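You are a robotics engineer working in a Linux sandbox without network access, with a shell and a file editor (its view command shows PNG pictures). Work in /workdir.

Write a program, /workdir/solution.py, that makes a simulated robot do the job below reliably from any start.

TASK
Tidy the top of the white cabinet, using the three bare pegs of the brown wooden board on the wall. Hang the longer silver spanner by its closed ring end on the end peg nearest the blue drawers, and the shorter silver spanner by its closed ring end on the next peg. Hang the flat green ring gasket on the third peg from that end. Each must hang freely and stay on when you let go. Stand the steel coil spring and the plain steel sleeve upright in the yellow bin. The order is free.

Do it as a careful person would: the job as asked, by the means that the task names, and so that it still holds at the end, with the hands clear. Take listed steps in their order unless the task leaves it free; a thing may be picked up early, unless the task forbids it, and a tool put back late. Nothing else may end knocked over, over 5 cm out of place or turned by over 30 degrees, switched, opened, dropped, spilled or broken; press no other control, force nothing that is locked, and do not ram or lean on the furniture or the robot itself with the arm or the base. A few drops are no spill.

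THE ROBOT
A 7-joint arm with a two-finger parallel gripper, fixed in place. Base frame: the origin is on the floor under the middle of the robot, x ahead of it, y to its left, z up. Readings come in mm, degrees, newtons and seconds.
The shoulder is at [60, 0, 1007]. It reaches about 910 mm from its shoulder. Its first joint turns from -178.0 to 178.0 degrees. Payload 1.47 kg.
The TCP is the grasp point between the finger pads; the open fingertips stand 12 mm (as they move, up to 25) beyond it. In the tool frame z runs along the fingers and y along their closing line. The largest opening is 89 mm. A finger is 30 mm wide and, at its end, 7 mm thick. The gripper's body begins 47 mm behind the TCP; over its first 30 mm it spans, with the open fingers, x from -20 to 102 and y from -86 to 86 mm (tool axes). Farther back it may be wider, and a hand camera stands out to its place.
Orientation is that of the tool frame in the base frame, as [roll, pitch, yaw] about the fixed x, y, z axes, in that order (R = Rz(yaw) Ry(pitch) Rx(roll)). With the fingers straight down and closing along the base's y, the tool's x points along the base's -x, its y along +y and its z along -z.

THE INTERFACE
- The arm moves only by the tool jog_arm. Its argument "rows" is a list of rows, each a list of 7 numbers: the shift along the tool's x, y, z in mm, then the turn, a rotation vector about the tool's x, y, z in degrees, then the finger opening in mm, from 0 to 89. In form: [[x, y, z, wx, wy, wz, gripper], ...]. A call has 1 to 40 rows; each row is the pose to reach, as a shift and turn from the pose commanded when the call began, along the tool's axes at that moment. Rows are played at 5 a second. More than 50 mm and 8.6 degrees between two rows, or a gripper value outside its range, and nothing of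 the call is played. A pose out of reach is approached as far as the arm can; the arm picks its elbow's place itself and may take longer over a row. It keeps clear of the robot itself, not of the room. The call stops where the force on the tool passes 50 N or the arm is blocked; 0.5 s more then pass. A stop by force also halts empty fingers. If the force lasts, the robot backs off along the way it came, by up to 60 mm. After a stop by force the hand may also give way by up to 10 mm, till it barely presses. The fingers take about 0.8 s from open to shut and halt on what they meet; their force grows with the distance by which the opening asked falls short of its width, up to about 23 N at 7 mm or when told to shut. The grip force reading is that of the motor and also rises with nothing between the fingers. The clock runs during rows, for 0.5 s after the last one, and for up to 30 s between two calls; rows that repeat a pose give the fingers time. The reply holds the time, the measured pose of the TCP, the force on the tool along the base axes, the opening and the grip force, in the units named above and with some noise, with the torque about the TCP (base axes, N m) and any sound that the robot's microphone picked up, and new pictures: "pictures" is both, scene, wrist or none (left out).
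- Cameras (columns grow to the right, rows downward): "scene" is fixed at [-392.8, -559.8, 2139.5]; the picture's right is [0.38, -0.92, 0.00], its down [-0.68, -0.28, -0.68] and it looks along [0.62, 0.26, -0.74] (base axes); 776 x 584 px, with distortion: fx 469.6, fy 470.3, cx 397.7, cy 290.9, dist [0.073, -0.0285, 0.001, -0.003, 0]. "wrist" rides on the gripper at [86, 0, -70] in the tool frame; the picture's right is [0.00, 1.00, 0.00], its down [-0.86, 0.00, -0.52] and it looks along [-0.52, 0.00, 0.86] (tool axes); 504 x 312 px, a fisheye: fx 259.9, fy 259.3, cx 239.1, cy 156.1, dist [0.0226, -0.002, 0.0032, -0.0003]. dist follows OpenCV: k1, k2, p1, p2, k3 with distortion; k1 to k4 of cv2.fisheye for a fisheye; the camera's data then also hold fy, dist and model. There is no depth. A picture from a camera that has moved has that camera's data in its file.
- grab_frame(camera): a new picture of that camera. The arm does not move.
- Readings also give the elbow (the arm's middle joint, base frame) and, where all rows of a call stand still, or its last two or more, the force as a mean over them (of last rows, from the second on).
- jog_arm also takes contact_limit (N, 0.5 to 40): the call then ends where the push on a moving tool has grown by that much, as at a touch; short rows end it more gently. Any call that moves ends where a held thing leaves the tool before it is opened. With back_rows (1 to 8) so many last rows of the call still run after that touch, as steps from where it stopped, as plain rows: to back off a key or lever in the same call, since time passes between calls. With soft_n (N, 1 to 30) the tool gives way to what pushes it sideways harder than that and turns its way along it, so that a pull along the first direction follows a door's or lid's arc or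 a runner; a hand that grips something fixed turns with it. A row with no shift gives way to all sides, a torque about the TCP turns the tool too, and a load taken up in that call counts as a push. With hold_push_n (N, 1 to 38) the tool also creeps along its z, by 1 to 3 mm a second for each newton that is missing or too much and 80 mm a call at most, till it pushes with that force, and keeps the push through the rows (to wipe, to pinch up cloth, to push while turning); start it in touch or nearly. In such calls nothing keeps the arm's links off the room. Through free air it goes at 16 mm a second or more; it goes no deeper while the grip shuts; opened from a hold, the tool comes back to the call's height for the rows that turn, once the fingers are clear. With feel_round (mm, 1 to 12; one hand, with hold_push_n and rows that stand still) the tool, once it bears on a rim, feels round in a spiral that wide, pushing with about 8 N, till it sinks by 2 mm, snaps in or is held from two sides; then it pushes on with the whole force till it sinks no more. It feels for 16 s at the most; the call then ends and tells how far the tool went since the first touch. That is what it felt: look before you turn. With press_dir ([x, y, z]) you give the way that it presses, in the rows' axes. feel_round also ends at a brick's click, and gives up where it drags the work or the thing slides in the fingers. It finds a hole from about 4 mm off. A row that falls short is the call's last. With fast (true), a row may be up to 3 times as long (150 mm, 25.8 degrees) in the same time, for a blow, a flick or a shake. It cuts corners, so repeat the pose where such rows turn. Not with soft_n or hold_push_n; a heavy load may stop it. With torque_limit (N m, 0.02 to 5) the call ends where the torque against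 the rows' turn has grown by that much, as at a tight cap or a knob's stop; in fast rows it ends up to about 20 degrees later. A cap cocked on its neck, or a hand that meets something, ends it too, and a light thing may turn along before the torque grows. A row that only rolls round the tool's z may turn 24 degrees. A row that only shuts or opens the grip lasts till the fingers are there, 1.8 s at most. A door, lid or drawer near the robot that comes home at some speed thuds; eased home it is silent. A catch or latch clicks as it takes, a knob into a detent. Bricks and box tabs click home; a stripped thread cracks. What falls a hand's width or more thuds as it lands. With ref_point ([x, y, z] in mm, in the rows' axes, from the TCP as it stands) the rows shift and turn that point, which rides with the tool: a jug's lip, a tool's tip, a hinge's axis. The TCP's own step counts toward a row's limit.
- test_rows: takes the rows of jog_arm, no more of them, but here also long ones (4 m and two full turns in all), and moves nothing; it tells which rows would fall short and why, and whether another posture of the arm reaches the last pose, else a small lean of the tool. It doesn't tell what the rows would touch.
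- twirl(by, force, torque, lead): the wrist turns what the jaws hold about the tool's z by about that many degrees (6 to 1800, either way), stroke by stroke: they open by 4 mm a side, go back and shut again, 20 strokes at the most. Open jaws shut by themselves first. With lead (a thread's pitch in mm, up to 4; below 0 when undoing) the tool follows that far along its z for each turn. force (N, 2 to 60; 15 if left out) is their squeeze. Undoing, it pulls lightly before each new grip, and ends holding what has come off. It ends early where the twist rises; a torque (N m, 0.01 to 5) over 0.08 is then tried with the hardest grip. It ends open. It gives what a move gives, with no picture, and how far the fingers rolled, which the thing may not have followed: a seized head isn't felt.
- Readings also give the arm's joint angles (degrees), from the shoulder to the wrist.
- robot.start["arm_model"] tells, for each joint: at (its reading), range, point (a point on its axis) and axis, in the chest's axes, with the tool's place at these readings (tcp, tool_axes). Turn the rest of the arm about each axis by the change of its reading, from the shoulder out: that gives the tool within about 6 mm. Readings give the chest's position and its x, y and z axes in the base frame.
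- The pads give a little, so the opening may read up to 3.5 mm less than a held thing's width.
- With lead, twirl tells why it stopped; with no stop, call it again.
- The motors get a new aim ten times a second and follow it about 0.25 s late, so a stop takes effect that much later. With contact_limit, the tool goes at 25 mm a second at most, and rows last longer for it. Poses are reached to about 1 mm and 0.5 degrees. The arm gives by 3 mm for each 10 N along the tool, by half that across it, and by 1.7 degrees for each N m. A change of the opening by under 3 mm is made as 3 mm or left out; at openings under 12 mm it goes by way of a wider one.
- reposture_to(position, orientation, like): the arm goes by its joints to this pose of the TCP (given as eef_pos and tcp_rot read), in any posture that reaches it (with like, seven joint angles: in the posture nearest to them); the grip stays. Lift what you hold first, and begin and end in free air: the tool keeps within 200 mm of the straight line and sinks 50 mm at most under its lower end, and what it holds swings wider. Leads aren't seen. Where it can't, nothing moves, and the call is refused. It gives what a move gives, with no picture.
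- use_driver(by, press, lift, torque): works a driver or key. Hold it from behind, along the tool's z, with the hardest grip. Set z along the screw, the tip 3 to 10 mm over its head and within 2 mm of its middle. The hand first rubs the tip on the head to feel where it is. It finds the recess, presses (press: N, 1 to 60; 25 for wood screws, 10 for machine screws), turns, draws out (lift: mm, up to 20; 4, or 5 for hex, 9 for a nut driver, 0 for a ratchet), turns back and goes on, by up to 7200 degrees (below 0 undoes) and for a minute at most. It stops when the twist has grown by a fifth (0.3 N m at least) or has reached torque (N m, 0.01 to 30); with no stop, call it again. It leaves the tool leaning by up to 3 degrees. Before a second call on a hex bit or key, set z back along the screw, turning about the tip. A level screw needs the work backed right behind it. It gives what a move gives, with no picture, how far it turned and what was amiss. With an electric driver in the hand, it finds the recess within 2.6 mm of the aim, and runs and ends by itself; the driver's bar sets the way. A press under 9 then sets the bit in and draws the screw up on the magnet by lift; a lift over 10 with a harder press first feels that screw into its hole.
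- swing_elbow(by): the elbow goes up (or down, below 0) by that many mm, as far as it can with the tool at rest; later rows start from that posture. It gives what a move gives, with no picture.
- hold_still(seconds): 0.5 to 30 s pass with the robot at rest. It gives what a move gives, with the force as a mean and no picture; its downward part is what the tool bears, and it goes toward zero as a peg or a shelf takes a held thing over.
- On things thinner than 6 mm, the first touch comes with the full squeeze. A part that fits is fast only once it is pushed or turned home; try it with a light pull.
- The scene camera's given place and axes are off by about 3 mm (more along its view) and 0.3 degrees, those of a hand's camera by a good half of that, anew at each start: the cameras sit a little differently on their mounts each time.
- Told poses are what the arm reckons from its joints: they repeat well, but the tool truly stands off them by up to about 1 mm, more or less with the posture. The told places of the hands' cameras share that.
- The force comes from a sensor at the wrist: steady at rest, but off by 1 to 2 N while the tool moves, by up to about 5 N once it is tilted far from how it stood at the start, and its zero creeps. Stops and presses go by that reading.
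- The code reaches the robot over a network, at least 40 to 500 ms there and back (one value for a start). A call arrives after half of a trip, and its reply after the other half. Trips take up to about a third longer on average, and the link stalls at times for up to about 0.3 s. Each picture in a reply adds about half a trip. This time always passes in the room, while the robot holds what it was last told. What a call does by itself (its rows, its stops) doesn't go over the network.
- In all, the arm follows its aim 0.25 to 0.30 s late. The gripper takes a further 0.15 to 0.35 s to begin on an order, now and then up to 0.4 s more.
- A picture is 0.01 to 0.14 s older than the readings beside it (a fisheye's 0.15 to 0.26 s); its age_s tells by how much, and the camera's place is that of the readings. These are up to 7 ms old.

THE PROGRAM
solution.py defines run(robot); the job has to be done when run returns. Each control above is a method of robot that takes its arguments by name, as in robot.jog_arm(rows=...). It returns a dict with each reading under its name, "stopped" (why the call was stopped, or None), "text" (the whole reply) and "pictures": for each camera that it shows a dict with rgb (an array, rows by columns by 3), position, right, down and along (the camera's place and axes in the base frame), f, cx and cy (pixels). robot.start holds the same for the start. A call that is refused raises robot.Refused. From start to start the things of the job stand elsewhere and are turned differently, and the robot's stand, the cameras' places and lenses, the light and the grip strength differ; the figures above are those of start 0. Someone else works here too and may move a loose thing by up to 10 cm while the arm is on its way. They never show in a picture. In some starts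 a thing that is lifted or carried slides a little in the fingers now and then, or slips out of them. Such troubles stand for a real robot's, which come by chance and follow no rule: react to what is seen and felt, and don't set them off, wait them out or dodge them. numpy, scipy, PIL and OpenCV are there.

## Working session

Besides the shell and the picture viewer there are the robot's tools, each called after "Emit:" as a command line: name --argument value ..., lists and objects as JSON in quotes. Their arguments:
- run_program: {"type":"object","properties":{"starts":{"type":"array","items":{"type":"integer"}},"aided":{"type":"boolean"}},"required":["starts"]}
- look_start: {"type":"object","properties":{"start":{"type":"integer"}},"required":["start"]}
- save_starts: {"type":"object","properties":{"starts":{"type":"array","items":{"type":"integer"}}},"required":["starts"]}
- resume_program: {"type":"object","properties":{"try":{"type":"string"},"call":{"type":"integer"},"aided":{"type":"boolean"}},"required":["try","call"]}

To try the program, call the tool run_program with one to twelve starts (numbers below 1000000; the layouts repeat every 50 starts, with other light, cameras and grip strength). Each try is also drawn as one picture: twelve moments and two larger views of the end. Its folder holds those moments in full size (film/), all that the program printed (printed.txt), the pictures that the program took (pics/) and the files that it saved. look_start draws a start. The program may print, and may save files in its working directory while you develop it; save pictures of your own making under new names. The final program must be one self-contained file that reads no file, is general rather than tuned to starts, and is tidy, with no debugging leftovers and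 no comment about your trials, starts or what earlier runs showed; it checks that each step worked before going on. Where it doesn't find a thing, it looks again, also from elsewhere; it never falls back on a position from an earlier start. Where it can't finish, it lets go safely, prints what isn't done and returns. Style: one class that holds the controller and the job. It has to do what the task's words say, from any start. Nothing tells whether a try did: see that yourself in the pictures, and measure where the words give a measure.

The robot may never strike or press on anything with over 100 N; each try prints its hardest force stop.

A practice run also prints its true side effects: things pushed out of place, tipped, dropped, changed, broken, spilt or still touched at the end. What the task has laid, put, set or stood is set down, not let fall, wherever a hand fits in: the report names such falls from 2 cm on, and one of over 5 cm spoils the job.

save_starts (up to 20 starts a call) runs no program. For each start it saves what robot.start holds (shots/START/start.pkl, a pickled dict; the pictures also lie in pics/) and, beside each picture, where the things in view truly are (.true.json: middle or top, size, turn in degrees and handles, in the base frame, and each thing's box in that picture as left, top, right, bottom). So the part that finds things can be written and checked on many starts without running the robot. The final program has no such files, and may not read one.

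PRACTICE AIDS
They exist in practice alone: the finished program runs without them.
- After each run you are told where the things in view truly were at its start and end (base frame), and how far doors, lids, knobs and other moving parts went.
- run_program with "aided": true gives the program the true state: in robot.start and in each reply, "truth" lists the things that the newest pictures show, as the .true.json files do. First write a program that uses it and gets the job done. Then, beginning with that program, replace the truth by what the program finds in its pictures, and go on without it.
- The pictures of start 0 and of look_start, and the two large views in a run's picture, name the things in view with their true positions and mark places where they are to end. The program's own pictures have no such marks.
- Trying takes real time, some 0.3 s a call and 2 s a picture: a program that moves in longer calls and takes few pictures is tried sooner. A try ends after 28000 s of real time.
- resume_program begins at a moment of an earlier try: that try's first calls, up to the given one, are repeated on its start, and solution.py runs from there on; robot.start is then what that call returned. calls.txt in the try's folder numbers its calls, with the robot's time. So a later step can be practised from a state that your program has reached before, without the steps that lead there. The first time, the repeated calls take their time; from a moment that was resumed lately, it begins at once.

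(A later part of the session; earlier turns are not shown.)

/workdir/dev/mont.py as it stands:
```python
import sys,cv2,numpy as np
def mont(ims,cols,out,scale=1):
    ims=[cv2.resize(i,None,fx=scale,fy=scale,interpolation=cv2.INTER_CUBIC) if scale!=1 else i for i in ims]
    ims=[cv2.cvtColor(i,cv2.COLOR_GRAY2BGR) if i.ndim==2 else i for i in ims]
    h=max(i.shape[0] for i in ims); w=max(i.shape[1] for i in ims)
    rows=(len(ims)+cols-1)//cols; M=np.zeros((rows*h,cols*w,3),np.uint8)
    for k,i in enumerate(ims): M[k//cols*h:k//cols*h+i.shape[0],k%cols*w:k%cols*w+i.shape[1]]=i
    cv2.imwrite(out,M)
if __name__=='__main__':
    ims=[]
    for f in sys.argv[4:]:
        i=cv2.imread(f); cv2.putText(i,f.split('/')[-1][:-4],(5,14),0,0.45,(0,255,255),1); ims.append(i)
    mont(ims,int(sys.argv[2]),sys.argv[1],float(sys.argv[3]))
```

```bash
cd /workdir; sed -n '/PLAN ring gasket/,$p' runs/022_start67/calls.log | head -90 | cut -c1-210
```

```text
PLAN ring gasket tilt 0  cost 0 merit 39 
106 take>travel>get_to>sweep rep 0 t 200.5 at [ -16.  -587.9 1053. ] q [-60 -25   5 132  34  76 -69] F [-0.4, -0.2, -0.2] w 32.4   real 3.2
107 take>travel>get_to>sweep rep 0 t 202.1 at [ -96.8 -925.2 1023.9] q [-91 -14   1 123   1  72 -45] F [-0.9, 0.3, 0.2] w 32.4   real 1.9
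108 take>grip jog 4 t 204.8 at [ -96.8 -925.6 1024. ] q [-91 -15   2 123   0  72 -45] F [-0.2, 0.2, -0.1] w 43.5   real 1.9
110 take>see_around>look ['wrist']
   locate take>see_around>see_again gasket 1 0.61 [ -96.6 -883.7  900. ] 0 err [1.4 0.8 0. ]
   locate take>see_around bin 1 0.15 [   74.1 -1172.9   900. ] -51 err [2.5 1.  0. ] 2.0
   locate take>see_around sleeve 1 0.18 [ -69.2 -896.9  900. ] 0 tilt 0/0 err [-96.5 -60.8   0. ]
111 take>go_in>jog jog 6 t 209.7 at [ -97.1 -924.7  972.7] q [-90 -13   1 130   0  63 -45] F [-0.4, 0.2, 0.0] w 43.5   real 2.6
113 take>go_in>see_around>look ['wrist']
   locate take>go_in>see_around>see_again gasket 1 0.59 [ -97.2 -883.7  900. ] 0 err [0.9 0.8 0. ]
   locate take>go_in>see_around bin 1 0.15 [   72.6 -1172.8   900. ] -53 err [0.9 1.1 0. ] 0.5
   locate take>go_in>see_around sleeve 1 0.07 [ -46.9 -900.5  900. ] 0 tilt 0/0 err [-74.2 -64.3   0. ]
114 take>go_in>jog jog 5 t 214.2 at [ -97.2 -923.4  932.6] q [-90 -11   0 134   0  56 -45] F [-0.5, 0.2, 0.1] w 43.5   real 2.2
116 take>go_in>see_around>look ['wrist']
   locate take>go_in>see_around>see_again gasket 1 0.59 [ -97.4 -883.7  900. ] 0 err [0.7 0.8 0. ]
   locate take>go_in>see_around bin 1 -0.02 [   -9.  -1058.4   900. ] -29 err [-80.7 115.5   0. ] 24.5
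   locate take>go_in>see_around sleeve 1 0.15 [ -67.5 -920.8  900. ] 0 tilt 0/0 err [-94.8 -84.7   0. ]
117 take>jog jog 1 t 217.0 at [ -96.4 -925.   932.2] q [-90 -10   0 134   0  57 -45] F [-0.5, 0.3, -0.1] w 43.5   real 1.3
118 take>jog jog 6 t 218.9 at [ -97.  -925.3  923. ] q [-90 -10   0 135   0  55 -44] F [-0.3, 0.5, 0.8] w 43.5 stopped in row 6: the force on the tool changed by as much as was asked; the commanded pose now lie
119 take>grip jog 8 t 221.9 at [ -97.  -925.2  924.6] q [-90 -10   0 135   0  55 -45] F [0.6, 0.2, 5.5] w 24.8   real 4.1
120 take>back_out>jog jog 11 t 225.0 at [ -97.2 -925.5 1020.8] q [-88 -14  -1 123   0  72 -44] F [-0.1, 0.1, -0.5] w 24.8   real 7.3
122 take>look ['wrist']
   fit take>see_load 0.49 [ 0.6 -1.9  1.9  0. ]
123 hang>travel>get_to>sweep>sweep rep 0 t 229.2 at [ -60.1 -801.9 1100.2] q [ -44  -28  -46  125   30   83 -103] F [-0.5, -0.1, 0.3] w 24.8   real 6.7
124 hang>travel>get_to>sweep>sweep>sweep rep 0 t 230.7 at [ -48.7 -771.2 1143.4] q [ -20  -36  -69  126   45   88 -131] F [-0.2, 0.1, 0.4] w 24.8   real 1.9
125 hang>travel>get_to>sweep>sweep>sweep>sweep rep 0 t 231.9 at [ -40.7 -769.  1155.9] q [  -9  -37  -81  126   54   93 -146] F [-0.1, 0.4, 0.1] w 24.8   real 1.6
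126 hang>travel>get_to>sweep>sweep>sweep>sweep rep 0 t 233.2 at [ -27.4 -774.6 1157.5] q [   2  -41  -92  127   61   95 -160] F [-0.3, 0.7, -0.2] w 24.8   real 2.0
127 hang>travel>get_to>sweep>sweep rep 0 t 235.2 at [   1.5 -490.5 1411.6] q [  -4  -35  -35  124  101   70 -143] F [0.0, 0.5, -0.3] w 24.8   real 3.2
128 hang>travel>get_to>sweep>sweep rep 0 t 237.3 at [-217.7 -148.5 1397.1] q [ -10  -28   23  121  141   45 -124] F [0.2, 0.9, -1.2] w 24.8   real 3.4
130 hang>aim_at_peg>look ['wrist']
   fit hang>aim_at_peg>see_load 0.59 [ 0.4 -1.   2.1 -0.4]
131 hang>settle>jog jog 1 t 239.9 at [-218.5 -138.3 1397.2] q [ -10  -27   24  120  143   45 -126] F [0.7, 0.4, -1.4] w 24.8   real 2.1
133 hang>aim_at_peg>look ['wrist']
   fit hang>aim_at_peg>see_load 0.59 [ 0.8 -1.1  1.8 -0.4]
   fit hang>aim_at_peg>see_tip 0.51 [-259.5  -85.1 1415.1]
134 hang>settle>jog jog 1 t 242.6 at [-216.7 -128.  1397.6] q [ -11  -25   25  118  143   44 -127] F [0.3, 0.9, -1.2] w 24.8   real 2.7
135 hang>settle>jog jog 1 t 243.5 at [-217.7 -127.4 1396.1] q [ -11  -25   25  118  144   45 -128] F [0.3, 0.7, -1.2] w 24.8   real 1.8
136 hang>jog jog 18 t 247.9 at [-217.6  -63.2 1403.3] q [  -9  -12   32   98  112   24 -104] F [0.2, 0.5, -1.2] w 24.8   real 9.4
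137 hang>shift>jog jog 19 t 252.4 at [-217.9  -62.8 1366.8] q [  -9  -13   32  104  120   26 -112] F [0.3, 0.3, -1.0] w 24.8   real 9.7
SAY Setback: the peg did not bear the ring gasket.
138 back_out>jog jog 19 t 257.0 at [-216.7 -139.1 1396.2] q [ -10  -27   23  120  143   45 -126] F [0.3, 0.8, -1.2] w 24.8   real 11.3
139 hang>travel>get_to>sweep rep 0 t 258.0 at [-217.8 -148.3 1396.5] q [ -10  -28   22  122  142   45 -125] F [0.2, 0.8, -1.1] w 24.8   real 2.2
141 hang>aim_at_peg>look ['wrist']
   fit hang>aim_at_peg>see_load 0.60 [ 0.8 -1.2  1.9 -0.2]
142 hang>settle>jog jog 1 t 260.6 at [-216.5 -139.3 1397. ] q [ -10  -27   23  120  143   46 -126] F [0.3, 0.8, -1.2] w 24.8   real 2.5
143 hang>settle>jog jog 1 t 261.6 at [-217.9 -138.1 1397.2] q [ -10  -27   24  120  143   45 -126] F [0.3, 0.7, -1.2] w 24.8   real 2.4
145 hang>aim_at_peg>look ['wrist']
   fit hang>aim_at_peg>see_load 0.58 [ 0.8 -1.2  1.9 -0.1]
   fit hang>aim_at_peg>see_tip 0.51 [-259.   -85.1 1415.1]
146 hang>settle>jog jog 1 t 264.2 at [-216.5 -127.  1396.9] q [ -10  -25   25  118  143   44 -127] F [0.3, 0.9, -1.0] w 24.8   real 2.8
147 hang>jog jog 18 t 268.5 at [-216.9  -64.  1402.6] q [  -8  -12   32   98  111   23 -103] F [-0.1, 0.5, -1.2] w 24.8   real 10.4
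148 hang>shift>jog jog 19 t 273.1 at [-216.8  -63.9 1366.1] q [  -9  -13   31  104  119   25 -112] F [0.0, 0.6, -0.4] w 24.8   real 10.7
SAY Setback: the peg did not bear the ring gasket.
149 back_out>jog jog 19 t 277.7 at [-216.5 -138.9 1397.5] q [ -10  -26   23  120  142   44 -125] F [0.3, 0.8, -1.0] w 24.8   real 10.5
150 hang>travel>get_to>sweep rep 0 t 278.7 at [-216.9 -148.7 1396.5] q [  -9  -28   22  122  142   46 -125] F [0.3, 1.0, -1.2] w 24.8   real 2.0
152 hang>aim_at_peg>look ['wrist']
   fit hang>aim_at_peg>see_load 0.59 [ 0.6 -1.4  1.2 -0.9]
153 hang>settle>jog jog 1 t 281.3 at [-216.5 -137.8 1397.1] q [ -10  -26   23  120  143   45 -126] F [0.3, 0.9, -1.3] w 24.8   real 3.3
155 hang>aim_at_peg>look ['wrist']
   fit hang>aim_at_peg>see_load 0.57 [ 0.4 -1.1  1.4 -0.8]
   fit hang>aim_at_peg>see_tip 0.49 [-259.5  -85.1 1414.8]
156 hang>settle>jog jog 1 t 284.0 at [-217.9 -127.2 1397.4] q [ -10  -24   24  118  144   45 -128] F [0.1, 0.9, -1.0] w 24.8   real 3.2
157 hang>jog jog 18 t 288.4 at [-216.9  -62.8 1402.9] q [  -8  -12   31   98  113   23 -105] F [0.2, 0.4, -0.9] w 24.8   real 9.7
158 hang>shift>jog jog 19 t 292.9 at [-216.6  -62.7 1366. ] q [  -8  -13   31  104  122   26 -114] F [0.1, 0.5, -1.2] w 24.8   real 11.2
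SAY Setback: the peg did not bear the ring gasket.
159 back_out>jog jog 19 t 297.5 at [-218.  -137.5 1397.6] q [  -9  -26   23  120  143   45 -127] F [0.2, 1.0, -1.4] w 24.8   real 11.1
160 park>set_down>travel>get_to>sweep>sweep rep 0 t 300.4 at [ -69.6 -283.6 1205.5] q [-28 -29  11 128  72  59 -96] F [-0.2, 0.3, -0.8] w 24.8   real 5.9
161 park>set_down>travel>get_to>sweep>sweep rep 0 t 302.8 at [ -64.6 -662.  1025. ] q [-52 -32   3 137   2  75 -66] F [-0.3, 0.2, -0.4] w 24.8   real 6.0
162 park>set_down>go_in>jog jog 9 t 307.0 at [ -63.5 -661.3  944.5] q [-51 -28   2 148   2  61 -66] F [-0.2, 0.2, -0.5] w 24.8   real 10.9
163 park>set_down>jog jog 20 t 309.7 at [ -63.5 -661.2  925. ] q [-51 -27   2 150   2  57 -65] F [-0.3, 0.1, 0.4] w 24.8 stopped in row 10: the force on the tool changed by as much as was asked; the commanded p
164 park>set_down>grip jog 4 t 311.8 at [ -63.5 -661.2  925. ] q [-51 -27   2 150   2  57 -65] F [-0.2, 0.1, -0.1] w 43.5   real 2.8
165 park>set_down>back_out>jog jog 11 t 314.8 at [ -64.2 -662.3 1025. ] q [-50 -32   1 136   1  75 -65] F [-0.3, 0.1, -0.5] w 43.5   real 3.3
167 park>see_again>look ['wrist']
   locate park>see_again gasket 1 0.61 [ -98.6 -638.2  900. ] 60 err [0.  1.6 0. ]
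PLAN ring gasket tilt 0  cost 0 merit 38 
168 take>travel>get_to>sweep rep 0 t 318.3 at [-123.5 -687.1 1036.8] q [-86 -27  26 127   6  99 -36] F [0.0, 0.1, -1.3] w 43.5   real 2.1
169 take>travel>get_to>sweep rep 0 t 319.6 at [ -98.8 -679.1 1024. ] q [-82 -42  22 140  15  80 -24] F [-0.2, 0.2, 0.0] w 43.5   real 2.3
170 take>grip jog 4 t 321.2 at [ -98.7 -679.2 1023.8] q [-82 -42  22 140  15  80 -24] F [-0.3, 0.2, -0.3] w 43.5   real 1.7
172 take>see_around>look ['wrist']
   locate take>see_around>see_again gasket 1 0.60 [ -98.2 -639.   900. ] 60 err [0.4 0.9 0. ]
   locate take>see_around sleeve 1 0.36 [  27.8 -836.4  900. ] 0 tilt 0/0 err [ 0.5 -0.3  0. ]
173 take>go_in>jog jog 6 t 325.8 at [ -98.5 -680.3  972.5] q [-81 -41  24 148  16  71 -23] F [-0.4, 0.2, -0.1] w 43.5   real 3.1
175 take>go_in>see_around>look ['wrist']
   locate take>go_in>see_around>see_again gasket 1 0.60 [ -98.4 -639.   900. ] 60 err [0.2 0.9 0. ]
   locate take>go_in>see_around sleeve 1 0.16 [  27.2 -834.8  900. ] 0 tilt 0/0 err [-0.1  1.3  0. ]
176 take>go_in>jog jog 5 t 330.0 at [ -98.2 -679.6  933.4] q [-81 -39  26 153  18  64 -23] F [-0.3, 0.0, -0.1] w 43.5   real 2.9
178 take>go_in>see_around>look ['wrist']
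   locate take>go_in>see_around>see_again gasket 1 0.61 [ -99. -639.  900.] 60 err [-0.4  0.9  0. ]
   locate take>go_in>see_around sleeve 1 0.10 [ -90.8 -765.3  900. ] 0 tilt 0/0 err [-118.1   70.8    0. ]
```

View /workdir/runs/022_start26/film.png

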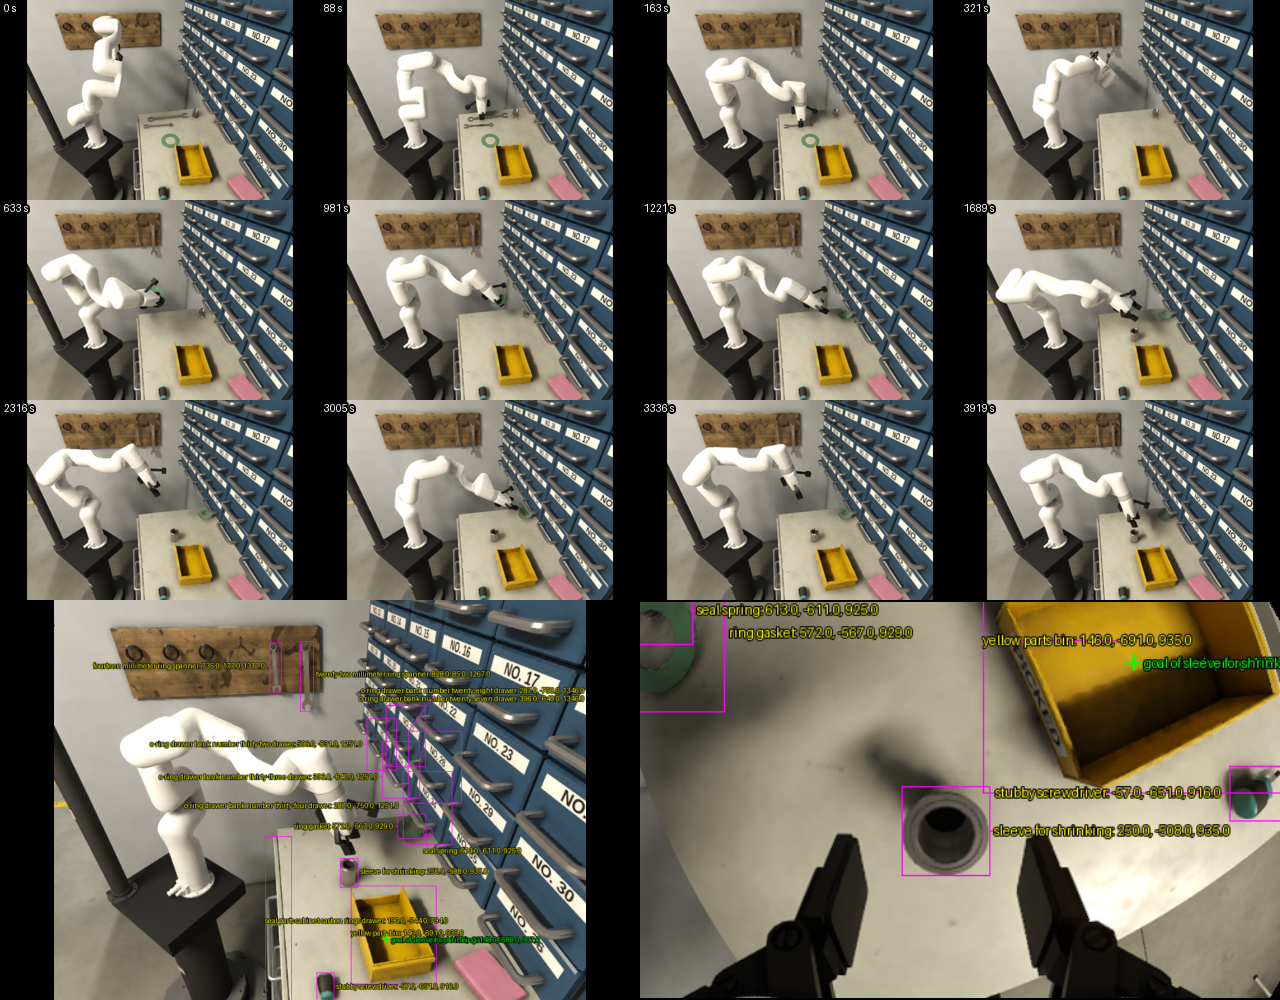

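```bash
cd /workdir; for d in runs/021_start2[3-9] runs/022_*; do echo $d; sed -n '/PLAN ring gasket/,/PLAN \(sleeve\|coil\|long\|short\)/p' $d/calls.log | grep -E "hang>jog|hang>shift>jog|SAY" | head -8 | cut -c1-150; done; diff /tmp/src_v3/e_plan.py src/e_plan.py; diff /tmp/src_v3/f_job.py src/f_job.py
```

```text
runs/021_start23
SAY Setback: the ring gasket left the fingers.
runs/021_start24
184 hang>jog jog 17 t 348.9 at [-298.5  -61.  1381.5] q [  44  -22   20  111  110   28 -102] F [-0.4, 1.4, 2.0] w 25.9   real 5.8
185 hang>shift>jog jog 12 t 351.5 at [-299.7  -61.8 1370.1] q [  44  -23   20  113  113   29 -104] F [-0.9, 1.3, 3.0] w 25.9 stopped in row 9: the for
187 hang>shift>jog jog 6 t 356.0 at [-299.3 -171.8 1369.9] q [ 44 -42   9 129 103  39 -94] F [-0.3, 1.8, 2.2] w 43.9   real 2.2
runs/021_start25
172 hang>jog jog 17 t 278.3 at [-220.3  -62.  1383.8] q [  28    2   -4   87  108   21 -106] F [-0.6, 0.0, -0.6] w 26.0   real 4.8
173 hang>shift>jog jog 12 t 280.8 at [-221.   -62.2 1370.5] q [  28    2   -4   89  111   22 -110] F [-0.9, 0.3, 0.5] w 26.0 stopped in row 10: the fo
175 hang>shift>jog jog 6 t 284.5 at [-220.8 -172.1 1370. ] q [  26  -18   -6  110  108   26 -109] F [-0.3, 0.3, -0.4] w 44.0   real 1.5
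runs/021_start26
SAY Setback: the ring gasket left the fingers.
175 hang>jog jog 17 t 364.5 at [-299.9  -63.  1384.2] q [   4  -10   19  100  112   23 -108] F [-0.3, -0.5, -1.3] w 27.2   real 5.3
176 hang>shift>jog jog 12 t 367.3 at [-299.4  -63.3 1371.7] q [   4  -10   19  102  115   24 -111] F [-0.1, -0.8, -0.3] w 27.2 stopped in row 9: the f
178 hang>shift>jog jog 6 t 371.4 at [-299.5 -173.9 1370.7] q [   4  -30   10  121  109   34 -102] F [-0.1, -0.6, -1.0] w 43.5   real 2.0
runs/021_start27
130 hang>jog jog 17 t 210.1 at [-299.2  -61.8 1382. ] q [ -6 -29  17 117 107  36 -97] F [-0.6, -1.2, 1.1] w 25.9   real 5.2
131 hang>shift>jog jog 12 t 212.5 at [-299.7  -62.1 1369.8] q [  -6  -29   17  119  109   37 -100] F [-0.6, -1.3, 1.7] w 25.9 stopped in row 9: the fo
133 hang>shift>jog jog 6 t 216.3 at [-299.3 -172.2 1369.4] q [ -5 -46   4 133  98  47 -91] F [-0.8, -1.5, 1.1] w 44.5   real 1.8
runs/021_start28
141 hang>jog jog 17 t 272.9 at [-300.3  -62.2 1383.6] q [  44  -22   20  111  110   28 -102] F [-0.8, 0.6, -0.3] w 28.7   real 5.0
142 hang>shift>jog jog 12 t 275.5 at [-300.5  -62.3 1371.6] q [  44  -23   20  113  113   29 -104] F [-1.0, 0.4, 0.5] w 28.7 stopped in row 9: the for
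144 hang>shift>jog jog 6 t 279.6 at [-300.3 -172.3 1370.7] q [ 45 -42   9 129 103  39 -94] F [-0.6, 0.5, 0.2] w 43.8   real 1.5
runs/021_start29
149 hang>jog jog 17 t 289.2 at [-301.2  -62.3 1383.7] q [ 47 -36  19 122 112  27 -99] F [-0.3, -0.5, -0.3] w 25.9   real 6.5
150 hang>shift>jog jog 12 t 292.0 at [-301.9  -62.5 1369.8] q [  47  -36   19  124  115   28 -102] F [-0.7, -0.4, 0.6] w 25.9 stopped in row 10: the f
152 hang>shift>jog jog 6 t 296.4 at [-300.5 -172.1 1369.6] q [ 50 -56   8 138  99  34 -88] F [-0.5, -0.3, 0.0] w 43.9   real 1.9
runs/022_start13
SAY Setback: the ring gasket left the fingers.
158 hang>jog jog 18 t 284.6 at [-302.5  -60.2 1404.8] q [ 44 -22  20 108 107  27 -98] F [1.6, 0.7, -0.5] w 24.8   real 7.6
159 hang>shift>jog jog 19 t 289.1 at [-302.4  -59.8 1367.8] q [  46  -22   18  113  115   28 -107] F [1.6, 0.5, -0.6] w 24.8   real 8.5
SAY Setback: the peg did not bear the ring gasket.
168 hang>jog jog 18 t 304.6 at [-302.5  -60.8 1404.6] q [ 44 -22  20 108 108  27 -98] F [1.3, 0.3, -0.4] w 24.8   real 8.3
169 hang>shift>jog jog 19 t 309.8 at [-302.5  -61.1 1369.1] q [  44  -23   20  114  115   29 -107] F [1.4, 0.4, 0.6] w 24.8 stopped in row 19: the for
171 hang>shift>jog jog 6 t 313.9 at [-303.1 -171.3 1368.5] q [ 44 -42   9 130 104  39 -95] F [1.3, 0.1, 0.1] w 43.6   real 3.5
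runs/022_start23
127 hang>jog jog 18 t 203.8 at [-300.8  -61.7 1405.5] q [   4   -9   20   96  105   22 -100] F [-0.7, 0.2, -1.7] w 28.0   real 11.8
128 hang>shift>jog jog 19 t 208.4 at [-301.   -62.7 1371.9] q [   4  -10   19  102  114   24 -109] F [-1.3, 0.1, -0.7] w 28.0 stopped in row 19: the f
130 hang>shift>jog jog 6 t 212.0 at [-300.8 -173.1 1370.7] q [   3  -30   10  121  107   34 -101] F [-1.2, 0.3, -1.4] w 44.0   real 3.4
runs/022_start24
SAY Setback: the ring gasket left the fingers.
167 hang>jog jog 18 t 321.6 at [-303.7  -54.9 1406.8] q [ 44 -20  21 107 108  26 -99] F [-2.8, 0.0, 0.8] w 24.7 stopped in row 18: the force on the to
SAY Setback: the ring gasket caught on its peg.
176 hang>jog jog 18 t 338.2 at [-302.7  -55.4 1406.5] q [ 44 -20  21 107 107  26 -98] F [-1.1, 0.5, 0.8] w 24.7   real 8.5
177 hang>shift>jog jog 19 t 342.9 at [-302.2  -55.6 1369.9] q [  46  -21   19  112  115   28 -106] F [-0.5, 1.5, 1.8] w 24.7   real 6.4
SAY Setback: the peg did not bear the ring gasket.
186 hang>jog jog 18 t 359.4 at [-303.   -54.8 1406.8] q [  46  -20   20  107  110   26 -101] F [-0.5, 1.6, 1.9] w 24.7 stopped in row 18: the force on
SAY Setback: the ring gasket caught on its peg.
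runs/022_start26
SAY Setback: the ring gasket left the fingers.
runs/022_start67
136 hang>jog jog 18 t 247.9 at [-217.6  -63.2 1403.3] q [  -9  -12   32   98  112   24 -104] F [0.2, 0.5, -1.2] w 24.8   real 9.4
137 hang>shift>jog jog 19 t 252.4 at [-217.9  -62.8 1366.8] q [  -9  -13   32  104  120   26 -112] F [0.3, 0.3, -1.0] w 24.8   real 9.7
SAY Setback: the peg did not bear the ring gasket.
147 hang>jog jog 18 t 268.5 at [-216.9  -64.  1402.6] q [  -8  -12   32   98  111   23 -103] F [-0.1, 0.5, -1.2] w 24.8   real 10.4
148 hang>shift>jog jog 19 t 273.1 at [-216.8  -63.9 1366.1] q [  -9  -13   31  104  119   25 -112] F [0.0, 0.6, -0.4] w 24.8   real 10.7
SAY Setback: the peg did not bear the ring gasket.
157 hang>jog jog 18 t 288.4 at [-216.9  -62.8 1402.9] q [  -8  -12   31   98  113   23 -105] F [0.2, 0.4, -0.9] w 24.8   real 9.7
158 hang>shift>jog jog 19 t 292.9 at [-216.6  -62.7 1366. ] q [  -8  -13   31  104  122   26 -114] F [0.1, 0.5, -1.2] w 24.8   real 11.2
runs/022_start69
153 hang>jog jog 18 t 263.7 at [-218.1  -63.5 1405. ] q [  72   11    2   75  102   16 -101] F [3.0, -3.1, -1.3] w 26.0   real 11.4
154 hang>shift>jog jog 19 t 268.1 at [-218.1  -63.8 1368.6] q [  71    9    3   80  114   18 -114] F [2.7, -3.0, -0.7] w 26.0   real 11.0
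SAY Setback: the peg did not bear the ring gasket.
163 hang>jog jog 18 t 281.9 at [-217.8  -64.2 1405. ] q [  70   11    5   75  101   16 -101] F [2.9, -3.3, -1.2] w 26.0   real 10.2
164 hang>shift>jog jog 19 t 286.6 at [-218.1  -64.  1369.4] q [  68    9    6   80  112   17 -112] F [2.6, -3.5, -0.5] w 26.0 stopped in row 19: the f
166 hang>shift>jog jog 6 t 290.2 at [-217.5 -174.4 1369. ] q [  64  -12    3  104  113   25 -112] F [2.7, -3.0, -0.8] w 43.6   real 2.9
runs/022_start71
128 hang>jog jog 18 t 233.7 at [-300.5  -64.8 1407.2] q [ 54 -33  16 118 107  21 -96] F [0.0, -0.2, -0.3] w 26.4   real 6.5
129 hang>shift>jog jog 19 t 238.5 at [-299.5  -65.3 1372.3] q [  53  -35   16  123  115   24 -104] F [0.0, -0.1, 0.9] w 26.4 stopped in row 19: the fo
131 hang>shift>jog jog 6 t 242.8 at [-299.4 -175.2 1372. ] q [ 57 -55   6 138  97  28 -88] F [-0.2, 0.0, 0.1] w 44.4   real 1.5
runs/022_start75
128 hang>jog jog 18 t 212.7 at [-217.6  -62.5 1405.4] q [  26    3   -2   84  105   21 -103] F [-1.4, -1.1, -1.1] w 26.0   real 5.1
129 hang>shift>jog jog 19 t 217.4 at [-217.3  -63.4 1370.9] q [  26    2   -2   90  114   23 -113] F [-1.8, -1.2, 0.1] w 26.0 stopped in row 19: the f
131 hang>shift>jog jog 6 t 222.0 at [-217.4 -173.2 1370.2] q [  23  -18   -5  110  110   28 -110] F [-1.3, -1.3, -0.7] w 44.0   real 3.2
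168c168,169
<         The tighter the ring is, the more it leans to the lip. The way begins with the fingers raised.
---
>         The tighter the ring is, the more it leans to the lip; the wide gasket goes straight over it.
>         The way begins with the fingers raised, so that a load which slides goes deeper into them.
172c173,177
<         bend, low = tip + LIP_WAY * PEG_LIP, UP * max(thing.inner - 16, 0)
---
>         bend = tip + LIP_WAY * PEG_LIP
>         course = np.array([tip - LIP_WAY * 24 - Y * 10, tip - LIP_WAY * 24, tip - LIP_WAY * 9,
>                            bend + UP * 0.5, bend + Y * 12, bend + Y * 30])
>         if thing.kind == "gasket":
>             course[:3, 1], course[:, 2] = course[:3, 1] - 15, (tip[2] + bend[2]) / 2
175,178c180,182
<             course = ((tip - LIP_WAY * 24 - Y * 10, -8), (tip - LIP_WAY * 24, pitch), (tip - LIP_WAY * 9, pitch),
<                       (bend + UP * 0.5, pitch), (bend + Y * 12, pitch), (bend + Y * 30, min(pitch, 3)))
<             frames = [facing_board(angle) @ axes.T for _, angle in course]
<             path = [(at - low - frame @ ring, frame) for (at, _), frame in zip(course, frames)]
---
>             angles = (min(pitch, -10), *[pitch] * 4, np.clip(pitch, -7, 3))
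>             frames = [facing_board(angle) @ axes.T for angle in angles]
>             path = [(at - frame @ ring, frame) for at, frame in zip(course, frames)]
46,47c46,47
<         self.see_again(thing)
<         self.go_in(self.renewed_path(way, *placing()), (50, 10), lambda: self.see_again(thing))
---
>         self.see_around(thing)
>         self.go_in(self.renewed_path(way, *placing()), (50, 10), lambda: self.see_around(thing))
135c135
<         if not self.shift(-UP * (min(thing.inner, 16) + 7), step=2, feel=2):
---
>         if not self.shift(-UP * (thing.inner + 7), step=2, feel=2):
```

```bash
cd /workdir; for s in 26 24 13; do echo == $s; grep -n "left the fingers" runs/022_start$s/calls.log | head -1; n=$(grep -n "left the fingers" runs/022_start$s/calls.log | head -1 | cut -d: -f1); sed -n "$((n-9)),$((n+14))p" runs/022_start$s/calls.log | cut -c1-230; done; cat dev/showlog.py
```

```text
== 26
139:SAY Setback: the ring gasket left the fingers.
113 take>grip jog 8 t 234.8 at [ -10.9 -821.3  925.2] q [-54   9 -12 113   2  58 -23] F [0.8, 1.9, 6.8] w 28.8   real 3.5
114 take>back_out>jog jog 13 t 238.3 at [ -36.2 -822.2 1020.3] q [-54   1 -13 107   0  72 -22] F [-0.3, -0.2, -0.7] w 28.8   real 5.8
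116 take>look ['wrist']
   fit take>see_load 0.55 [-0.9  0.9  1.8 -0.5]
117 hang>travel>get_to>sweep>sweep rep 0 t 243.3 at [ -71.5 -708.2 1118.5] q [ -8 -15 -63 110  34  89 -90] F [-0.3, -0.4, -0.8] w 28.8   real 5.5
118 hang>travel>get_to>sweep>sweep>sweep rep 0 t 245.0 at [ -75.7 -689.4 1164. ] q [  15  -23  -89  111   52   98 -124] F [-0.3, -0.7, -1.0] w 28.8   real 4.0
119 hang>travel>get_to>sweep>sweep>sweep>sweep rep 0 t 246.6 at [ -69.3 -695.3 1175.5] q [  28  -24 -104  111   62  104 -142] F [0.0, -0.5, -1.4] w 28.8   real 3.5
120 hang>travel>get_to>sweep>sweep>sweep>sweep rep 0 t 248.0 at [ -56.  -708.1 1173.8] q [  36  -32 -112  112   68  105 -157] F [-0.5, -0.6, -1.3] w 28.8   real 3.1
121 hang>travel>get_to>sweep>sweep rep 0 t 249.8 at [ -33.4 -604.9 1291.1] q [  27  -29  -85  115   83   93 -148] F [4.8, 3.0, -2.3] w 0.0 the held thing left the tool; the commanded pose is now the measured one  real 3.6
SAY Setback: the ring gasket left the fingers.
122 survey>grip jog 4 t 256.8 at [ -31.9 -615.3 1290.7] q [  27  -30  -86  114   83   93 -148] F [-0.1, -0.3, -1.3] w 26.5   real 11.3
123 survey>look_down>face>get_to>sweep rep 0 t 261.6 at [ -64.5 -737.5 1174.6] q [-69 -30   2 122  20  61 -38] F [0.0, 0.3, -0.1] w 26.5   real 11.1
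125 survey>look_down>look ['wrist']
126 survey>look_down>face>get_to>sweep rep 0 t 267.1 at [ -28.3 -733.1 1164.2] q [-24 -28 -17 123 -41  58  41] F [0.2, 0.4, -0.6] w 26.5   real 7.4
127 survey>look_down>face>get_to>sweep rep 0 t 269.9 at [  15.9 -682.8 1102.9] q [ -5 -33 -39 141 -98  28  89] F [-0.1, 0.4, -0.7] w 26.7   real 5.5
129 survey>look_down>look ['wrist']
   TRUTH moved gasket [276.0, -357.0, 1185.0] [375.0, -368.0, 1105.0] tilt 48
130 survey>look_down>face>get_to>sweep rep 0 t 275.5 at [  16.8 -856.4 1116.1] q [ -8 -31 -59 132 -81  16  59] F [0.1, 0.3, -0.9] w 26.7   real 7.5
132 survey>look_down>look ['wrist']
   TRUTH moved gasket [375.0, -368.0, 1105.0] [254.0, -491.0, 1118.0] tilt 44
133 survey>look_down>face>get_to>sweep>sweep rep 0 t 281.6 at [ -30.  -980.4 1158.1] q [-52 -15 -29 122  -5  24 -14] F [0.0, 0.2, -0.6] w 26.7   real 8.8
134 survey>look_down>face>get_to>sweep>sweep rep 0 t 285.6 at [  -24.7 -1067.8  1121.2] q [-82   1 -12 112  71  32 -87] F [-0.1, 0.1, -0.8] w 26.7   real 6.5
136 survey>look_down>look ['wrist']
   TRUTH moved gasket [254.0, -491.0, 1118.0] [73.0, -612.0, 1123.0] tilt 45
== 24
134:SAY Setback: the ring gasket left the fingers.
   locate take>go_in>see_around sleeve 1 0.12 [  28.9 -869.7  900. ] 0 tilt 0/0 err [-116.8  -24.5    0. ]
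   locate take>go_in>see_around spring 1 0.33 [ -86.9 -985.1  900. ] 0 tilt 0/0 err [ 1.2 -0.5  0. ]
107 take>jog jog 1 t 213.5 at [  -8.4 -833.3  931.2] q [-25  12  -4 108   1  60 -29] F [-0.3, 0.1, 0.0] w 43.7   real 1.2
108 take>jog jog 6 t 215.7 at [  -7.8 -832.5  923.3] q [-25  12  -4 110   1  58 -30] F [-0.2, -0.3, 0.8] w 43.7 stopped in row 6: the force on the tool changed by as much as was asked; the commanded pose now lies on the row's line
109 take>grip jog 8 t 218.9 at [  -6.4 -833.1  924.7] q [-25  12  -4 109   1  58 -30] F [-0.2, -0.5, 6.7] w 27.6   real 3.5
110 take>back_out>jog jog 11 t 222.0 at [  -9.5 -831.4 1019.5] q [-24   8  -4  99   0  73 -29] F [0.4, -0.4, -0.2] w 26.4   real 4.3
112 take>look ['wrist']
   fit take>see_load 0.54 [ 0.8  0.   2.3 -0.6]
113 hang>travel>get_to>sweep>sweep rep 0 t 226.0 at [ -31.1 -750.6 1089.8] q [  1 -12 -29 113  19  69 -58] F [-2.6, 0.3, -2.0] w 0.0 the held thing left the tool; the commanded pose is now the measured one  real 4.5
SAY Setback: the ring gasket left the fingers.
114 survey>grip jog 4 t 228.7 at [ -30.9 -752.1 1092.2] q [  0 -12 -29 113  19  69 -58] F [-0.6, -0.1, -0.7] w 88.8   real 2.6
115 survey>look_down>face>get_to>sweep rep 0 t 230.5 at [ -77.5 -718.9 1174.3] q [-14 -35  -8 127   8  58 -23] F [0.5, 0.1, -0.5] w 88.8   real 1.8
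117 survey>look_down>look ['wrist']
118 survey>look_down>face>get_to>sweep>sweep rep 0 t 234.4 at [ -75.2 -781.  1149.4] q [ 13 -45 -28 139 -48  44  26] F [2.0, 0.7, 0.4] w 88.8   real 2.5
119 survey>look_down>face>get_to>sweep>sweep rep 0 t 236.6 at [ -22.6 -673.7 1098.1] q [  37  -53  -47  151 -102   28   75] F [2.1, 1.2, 0.4] w 88.8   real 1.9
121 survey>look_down>look ['wrist']
122 survey>look_down>face>get_to>sweep rep 0 t 240.0 at [  60.  -820.2 1106.2] q [ 30 -15 -50 126 -92  25  92] F [3.3, 1.2, 1.1] w 88.8   real 2.0
124 survey>look_down>look ['wrist']
125 survey>look_down>face>get_to>sweep>sweep rep 0 t 244.6 at [ -27.3 -985.5 1105.4] q [-14  -2 -26 112 -16  36   4] F [2.4, 0.5, 0.6] w 88.8   real 2.5
126 survey>look_down>face>get_to>sweep>sweep rep 0 t 247.3 at [  -52.2 -1096.4  1129.9] q [-62  10   1  97  62  48 -85] F [1.8, 0.9, -0.1] w 88.8   real 3.2
128 survey>look_down>look ['wrist']
129 survey>look_down>face>get_to>sweep rep 0 t 250.7 at [-123.2 -972.9 1165. ] q [-67 -15   8 114  38  55 -60] F [1.3, 0.0, -0.3] w 88.8   real 1.3
131 survey>look_down>look ['wrist']
   locate survey>search bin 5 0.50 [   41.2 -1167.6   900. ] -79 err [-1.1 -0.8  0. ] -0.4
== 13
129:SAY Setback: the ring gasket left the fingers.
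101 take>jog jog 1 t 192.2 at [ -66.1 -864.2  931.3] q [-15   6 -20 116   3  58 -36] F [0.8, -0.2, 0.3] w 43.6   real 1.7
102 take>jog jog 6 t 194.3 at [ -65.6 -865.6  923.3] q [-16   7 -20 117   3  57 -37] F [0.6, 0.4, 0.9] w 43.2 stopped in row 6: the force on the tool changed by as much as was asked; the commanded pose now lies on the row's line, 
103 take>grip jog 8 t 197.6 at [ -65.1 -865.3  924.5] q [-15   6 -20 117   3  57 -37] F [1.2, -0.5, 5.6] w 26.0   real 5.8
104 take>back_out>jog jog 11 t 200.6 at [ -68.  -863.8 1020.7] q [-15   2 -20 106   1  72 -36] F [0.4, 0.2, -0.5] w 26.0   real 7.9
106 take>look ['wrist']
   fit take>see_load 0.59 [ 0.8  0.   2.1 -0.6]
107 hang>travel>get_to>sweep>sweep rep 0 t 204.0 at [ -57.4 -765.2 1166.5] q [ 20 -31 -53 119  33  66 -58] F [0.7, 0.9, -0.2] w 26.0   real 5.3
108 hang>travel>get_to>sweep>sweep>sweep>sweep rep 0 t 205.1 at [ -57.9 -756.2 1183.7] q [ 28 -38 -62 122  41  64 -64] F [1.0, 0.9, -0.2] w 26.0   real 2.4
109 hang>travel>get_to>sweep>sweep>sweep>sweep rep 0 t 206.2 at [ -55.3 -752.3 1188.4] q [ 37 -47 -69 125  49  62 -70] F [1.2, 1.5, 0.4] w 8.0   real 3.1
SAY Setback: the ring gasket left the fingers.
110 survey>grip jog 4 t 208.9 at [ -55.2 -751.9 1188.3] q [ 37 -47 -69 125  49  62 -69] F [1.5, 1.3, 0.0] w 88.8   real 4.7
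111 survey>look_down>face>get_to>sweep rep 0 t 211.0 at [ -92.  -732.1 1172.7] q [-15 -37 -10 128  10  58 -30] F [0.4, 0.9, 0.6] w 88.8   real 4.1
113 survey>look_down>look ['wrist']
114 survey>look_down>face>get_to>sweep rep 0 t 213.6 at [ -78.  -700.1 1159. ] q [-13 -35  -8 127  10  60 -30] F [0.8, 0.9, 0.5] w 88.8   real 1.7
115 survey>look_down>face>get_to>sweep>sweep rep 0 t 215.2 at [ -19.5 -671.7 1151.5] q [-20 -32   0 134  38  43 -52] F [0.8, 1.0, 0.7] w 88.8   real 2.0
116 survey>look_down>face>get_to>sweep>sweep rep 0 t 216.7 at [  -1.  -713.1 1116.3] q [-28 -29   8 142  69  26 -77] F [0.3, 1.1, -0.1] w 88.8   real 1.8
118 survey>look_down>look ['wrist']
119 survey>look_down>face>get_to>sweep rep 0 t 219.9 at [   1.6 -872.7 1105.1] q [-64 -17  29 131  90  24 -94] F [1.1, 1.2, 0.5] w 88.8   real 3.2
121 survey>look_down>look ['wrist']
122 survey>look_down>face>get_to>sweep rep 0 t 223.8 at [  -17.7 -1095.3  1126.1] q [-61  12   5  97  63  39 -82] F [0.7, 1.0, 0.9] w 88.8   real 4.1
124 survey>look_down>look ['wrist']
125 survey>look_down>face>get_to>sweep rep 0 t 227.2 at [ -66.2 -953.4 1172.7] q [-48 -10   1 108  19  52 -33] F [0.7, 0.9, 0.7] w 88.8   real 3.3
127 survey>look_down>look ['wrist']
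   locate survey>search bin 5 0.57 [  112.2 -1091.2   900. ] -93 err [0.6 4.8 0. ] -0.3
import sys,pickle,cv2; sys.path.insert(0,'/workdir/dev')
from mont import mont
import glob
def L(run):
    run=str(run); a,*b=run.split('_')
    return pickle.load(open(glob.glob(f'/workdir/runs/{int(a):03d}_start{b[0] if b else "*"}')[0]+'/log.pkl','rb'))
if __name__=='__main__':
    log=L(sys.argv[1]); lo,hi=int(sys.argv[2]),int(sys.argv[3]); pat=sys.argv[4] if len(sys.argv)>4 else ''
    ims=[]
    for k,(tag,r,st) in enumerate(log):
        if lo<=k<=hi and 'wrist' in r.get('pictures',{}) and pat in tag:
            im=r['pictures']['wrist']['rgb'][...,::-1].copy(); cv2.putText(im,f'{k} {tag[:30]}',(5,305),0,0.45,(0,255,255),1); ims.append(im)
    mont(ims,3 if len(ims)<13 else 4,'/tmp/m.png',1)
```

```bash
cd /workdir; python dev/showlog.py 22_26 115 205; sed -n 139,300p runs/022_start26/calls.log | grep -E "TRUTH|SAY|PLAN|grip|touch|stopped|locate survey" | cut -c1-200 | head -60
```

```text
SAY Setback: the ring gasket left the fingers.
122 survey>grip jog 4 t 256.8 at [ -31.9 -615.3 1290.7] q [  27  -30  -86  114   83   93 -148] F [-0.1, -0.3, -1.3] w 26.5   real 11.3
   TRUTH moved gasket [276.0, -357.0, 1185.0] [375.0, -368.0, 1105.0] tilt 48
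   TRUTH moved gasket [375.0, -368.0, 1105.0] [254.0, -491.0, 1118.0] tilt 44
   TRUTH moved gasket [254.0, -491.0, 1118.0] [73.0, -612.0, 1123.0] tilt 45
   TRUTH moved gasket [73.0, -612.0, 1123.0] [105.0, -519.0, 1181.0] tilt 20
   locate survey>search bin 5 0.52 [   55.7 -1043.9   900. ] 85 err [-1.9 -1.4  0. ] -0.0
   locate survey>search gasket 5 0.09 [  231.5 -1180.2   900. ] 0 err [ 315.7 -204.5 -256. ]
   locate survey>search gasket 5 0.09 [  231.5 -1180.2   900. ] 0 err [ 315.7 -204.5 -256. ]
   TRUTH moved gasket [105.0, -519.0, 1181.0] [98.0, -772.0, 1055.0] tilt 45
   locate survey>search gasket 6 0.08 [  274.5 -1168.5   900. ] 0 err [ 184.7   -8.9 -107. ]
   locate survey>search sleeve 6 0.44 [ 336.5 -757.5  900. ] 0 tilt 0/0 err [ 1.5 -1.7  0. ]
   locate survey>search spring 6 0.38 [ 208.2 -670.2  900. ] 0 tilt 0/0 err [ 0.5 -0.7  0. ]
   TRUTH moved gasket [98.0, -772.0, 1055.0] [635.0, 15.0, 1461.0] tilt 72
PLAN coil spring tilt 29  cost 4 merit 33 
153 take>grip jog 4 t 342.9 at [  84.8 -665.1 1038.6] q [-54  -2   6 119   0  34   0] F [-0.1, 0.2, -0.5] w 31.2   real 8.1
   TRUTH moved gasket [635.0, 15.0, 1461.0] [438.0, -411.0, 1047.0] tilt 19
   TRUTH moved gasket [438.0, -411.0, 1047.0] [475.0, -453.0, 1000.0] tilt 19
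159 take>go_in>jog jog 8 t 354.7 at [ 183.5 -670.2  965.5] q [-52  20   4 103  -3  27   2] F [-0.2, 0.2, -0.9] w 31.2 stopped in row 8: the force on the tool changed by as much as was asked; the comma
SAY Setback: the hand touched something on its way in.
161 survey>grip jog 4 t 364.8 at [  84.3 -665.2 1038.4] q [-52  -2   5 119   0  34   0] F [-0.2, 0.2, -0.6] w 31.2   real 7.0
   TRUTH moved gasket [475.0, -453.0, 1000.0] [278.0, -306.0, 1177.0] tilt 28
   TRUTH moved spring [528.0, -509.0, 925.0] [536.0, -520.0, 925.0] tilt 0
   TRUTH moved gasket [278.0, -306.0, 1177.0] [328.0, -379.0, 1109.0] tilt 53
   TRUTH moved gasket [328.0, -379.0, 1109.0] [222.0, -511.0, 1122.0] tilt 49
   TRUTH moved gasket [222.0, -511.0, 1122.0] [74.0, -608.0, 1122.0] tilt 52
   TRUTH moved gasket [74.0, -608.0, 1122.0] [59.0, -479.0, 1167.0] tilt 34
   locate survey>search bin 5 0.53 [   55.8 -1043.6   900. ] 85 err [-1.6 -1.2  0. ] 0.2
   locate survey>search gasket 5 0.11 [-145.8 -824.5  900. ] 0 err [  -0.6  155.4 -231. ]
   TRUTH moved gasket [59.0, -479.0, 1167.0] [128.0, -310.0, 1055.0] tilt 31
   locate survey>search gasket 6 0.10 [  231.5 -1182.5   900. ] 0 err [ 447.4 -370.9 -122. ]
   TRUTH moved gasket [128.0, -310.0, 1055.0] [99.0, -777.0, 1056.0] tilt 51
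   locate survey>search gasket 7 0.08 [  279.2 -1166.5   900. ] 0 err [ 185.3   -4.2 -108. ]
   locate survey>search sleeve 7 0.43 [ 336.2 -756.8  900. ] 0 tilt 0/0 err [ 1.3 -1.1  0. ]
   locate survey>search spring 7 0.44 [ 222.2 -672.   900. ] 0 tilt 0/0 err [ 1.2 -0.5  0. ]
   TRUTH moved gasket [99.0, -777.0, 1056.0] [643.0, -12.0, 1399.0] tilt 91
PLAN coil spring tilt 45  cost 6 merit 29 
195 take>grip jog 4 t 453.7 at [  91.1 -713.7 1037.5] q [-33  -3 -22 124  48  25 -66] F [-0.1, -0.1, -0.8] w 31.6   real 10.4
   TRUTH moved gasket [643.0, -12.0, 1399.0] [404.0, -452.0, 1044.0] tilt 37
   TRUTH moved gasket [404.0, -452.0, 1044.0] [475.0, -489.0, 997.0] tilt 37
201 take>go_in>jog jog 8 t 465.9 at [ 202.3 -680.1  964.7] q [-35  23 -16 104  64  22 -74] F [0.0, 0.0, -1.0] w 31.6 stopped in row 7: the force on the tool changed by as much as was asked; the comman
SAY Setback: the hand touched something on its way in.
203 survey>grip jog 4 t 476.7 at [  91.  -713.2 1037.7] q [-33  -3 -21 124  48  25 -66] F [0.1, -0.1, -0.8] w 32.1   real 5.9
   TRUTH moved gasket [475.0, -489.0, 997.0] [274.0, -327.0, 1179.0] tilt 27
   TRUTH moved spring [536.0, -520.0, 925.0] [549.0, -530.0, 925.0] tilt 0
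   TRUTH moved gasket [274.0, -327.0, 1179.0] [354.0, -397.0, 1111.0] tilt 54
   TRUTH moved gasket [354.0, -397.0, 1111.0] [179.0, -543.0, 1122.0] tilt 50
   TRUTH moved gasket [179.0, -543.0, 1122.0] [82.0, -615.0, 1126.0] tilt 52
   TRUTH moved gasket [82.0, -615.0, 1126.0] [112.0, -507.0, 1177.0] tilt 30
   locate survey>search bin 5 0.48 [   55.8 -1042.2   900. ] 85 err [-1.6  0.2  0. ] 0.2
   locate survey>search gasket 5 0.08 [ -83.2 -790.   900. ] 0 err [   4.7  172.2 -246. ]
   TRUTH moved gasket [112.0, -507.0, 1177.0] [193.0, -332.0, 1055.0] tilt 32
   locate survey>search gasket 6 0.10 [-164.  -687.8  900. ] 0 err [  -9.6   93.4 -123. ]
   TRUTH moved gasket [193.0, -332.0, 1055.0] [212.0, -244.0, 1105.0] tilt 22
   locate survey>search gasket 7 0.08 [ -142.8 -1173.2   900. ] 0 err [  60.4 -467.8 -182. ]
   locate survey>search sleeve 7 0.45 [ 337.8 -756.5  900. ] 0 tilt 0/0 err [ 2.8 -0.8  0. ]
   locate survey>search spring 7 0.41 [ 237.  -670.8  900. ] 0 tilt 0/0 err [-0.4 -1.3  0. ]
   TRUTH moved gasket [212.0, -244.0, 1105.0] [588.0, 56.0, 1462.0] tilt 74
PLAN coil spring tilt 35  cost 7 merit 30 
233 take>grip jog 4 t 549.0 at [  76.5 -664.4 1038.5] q [-48  -6   0 126   0  24   0] F [0.2, 0.2, -0.8] w 32.1   real 4.9
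```

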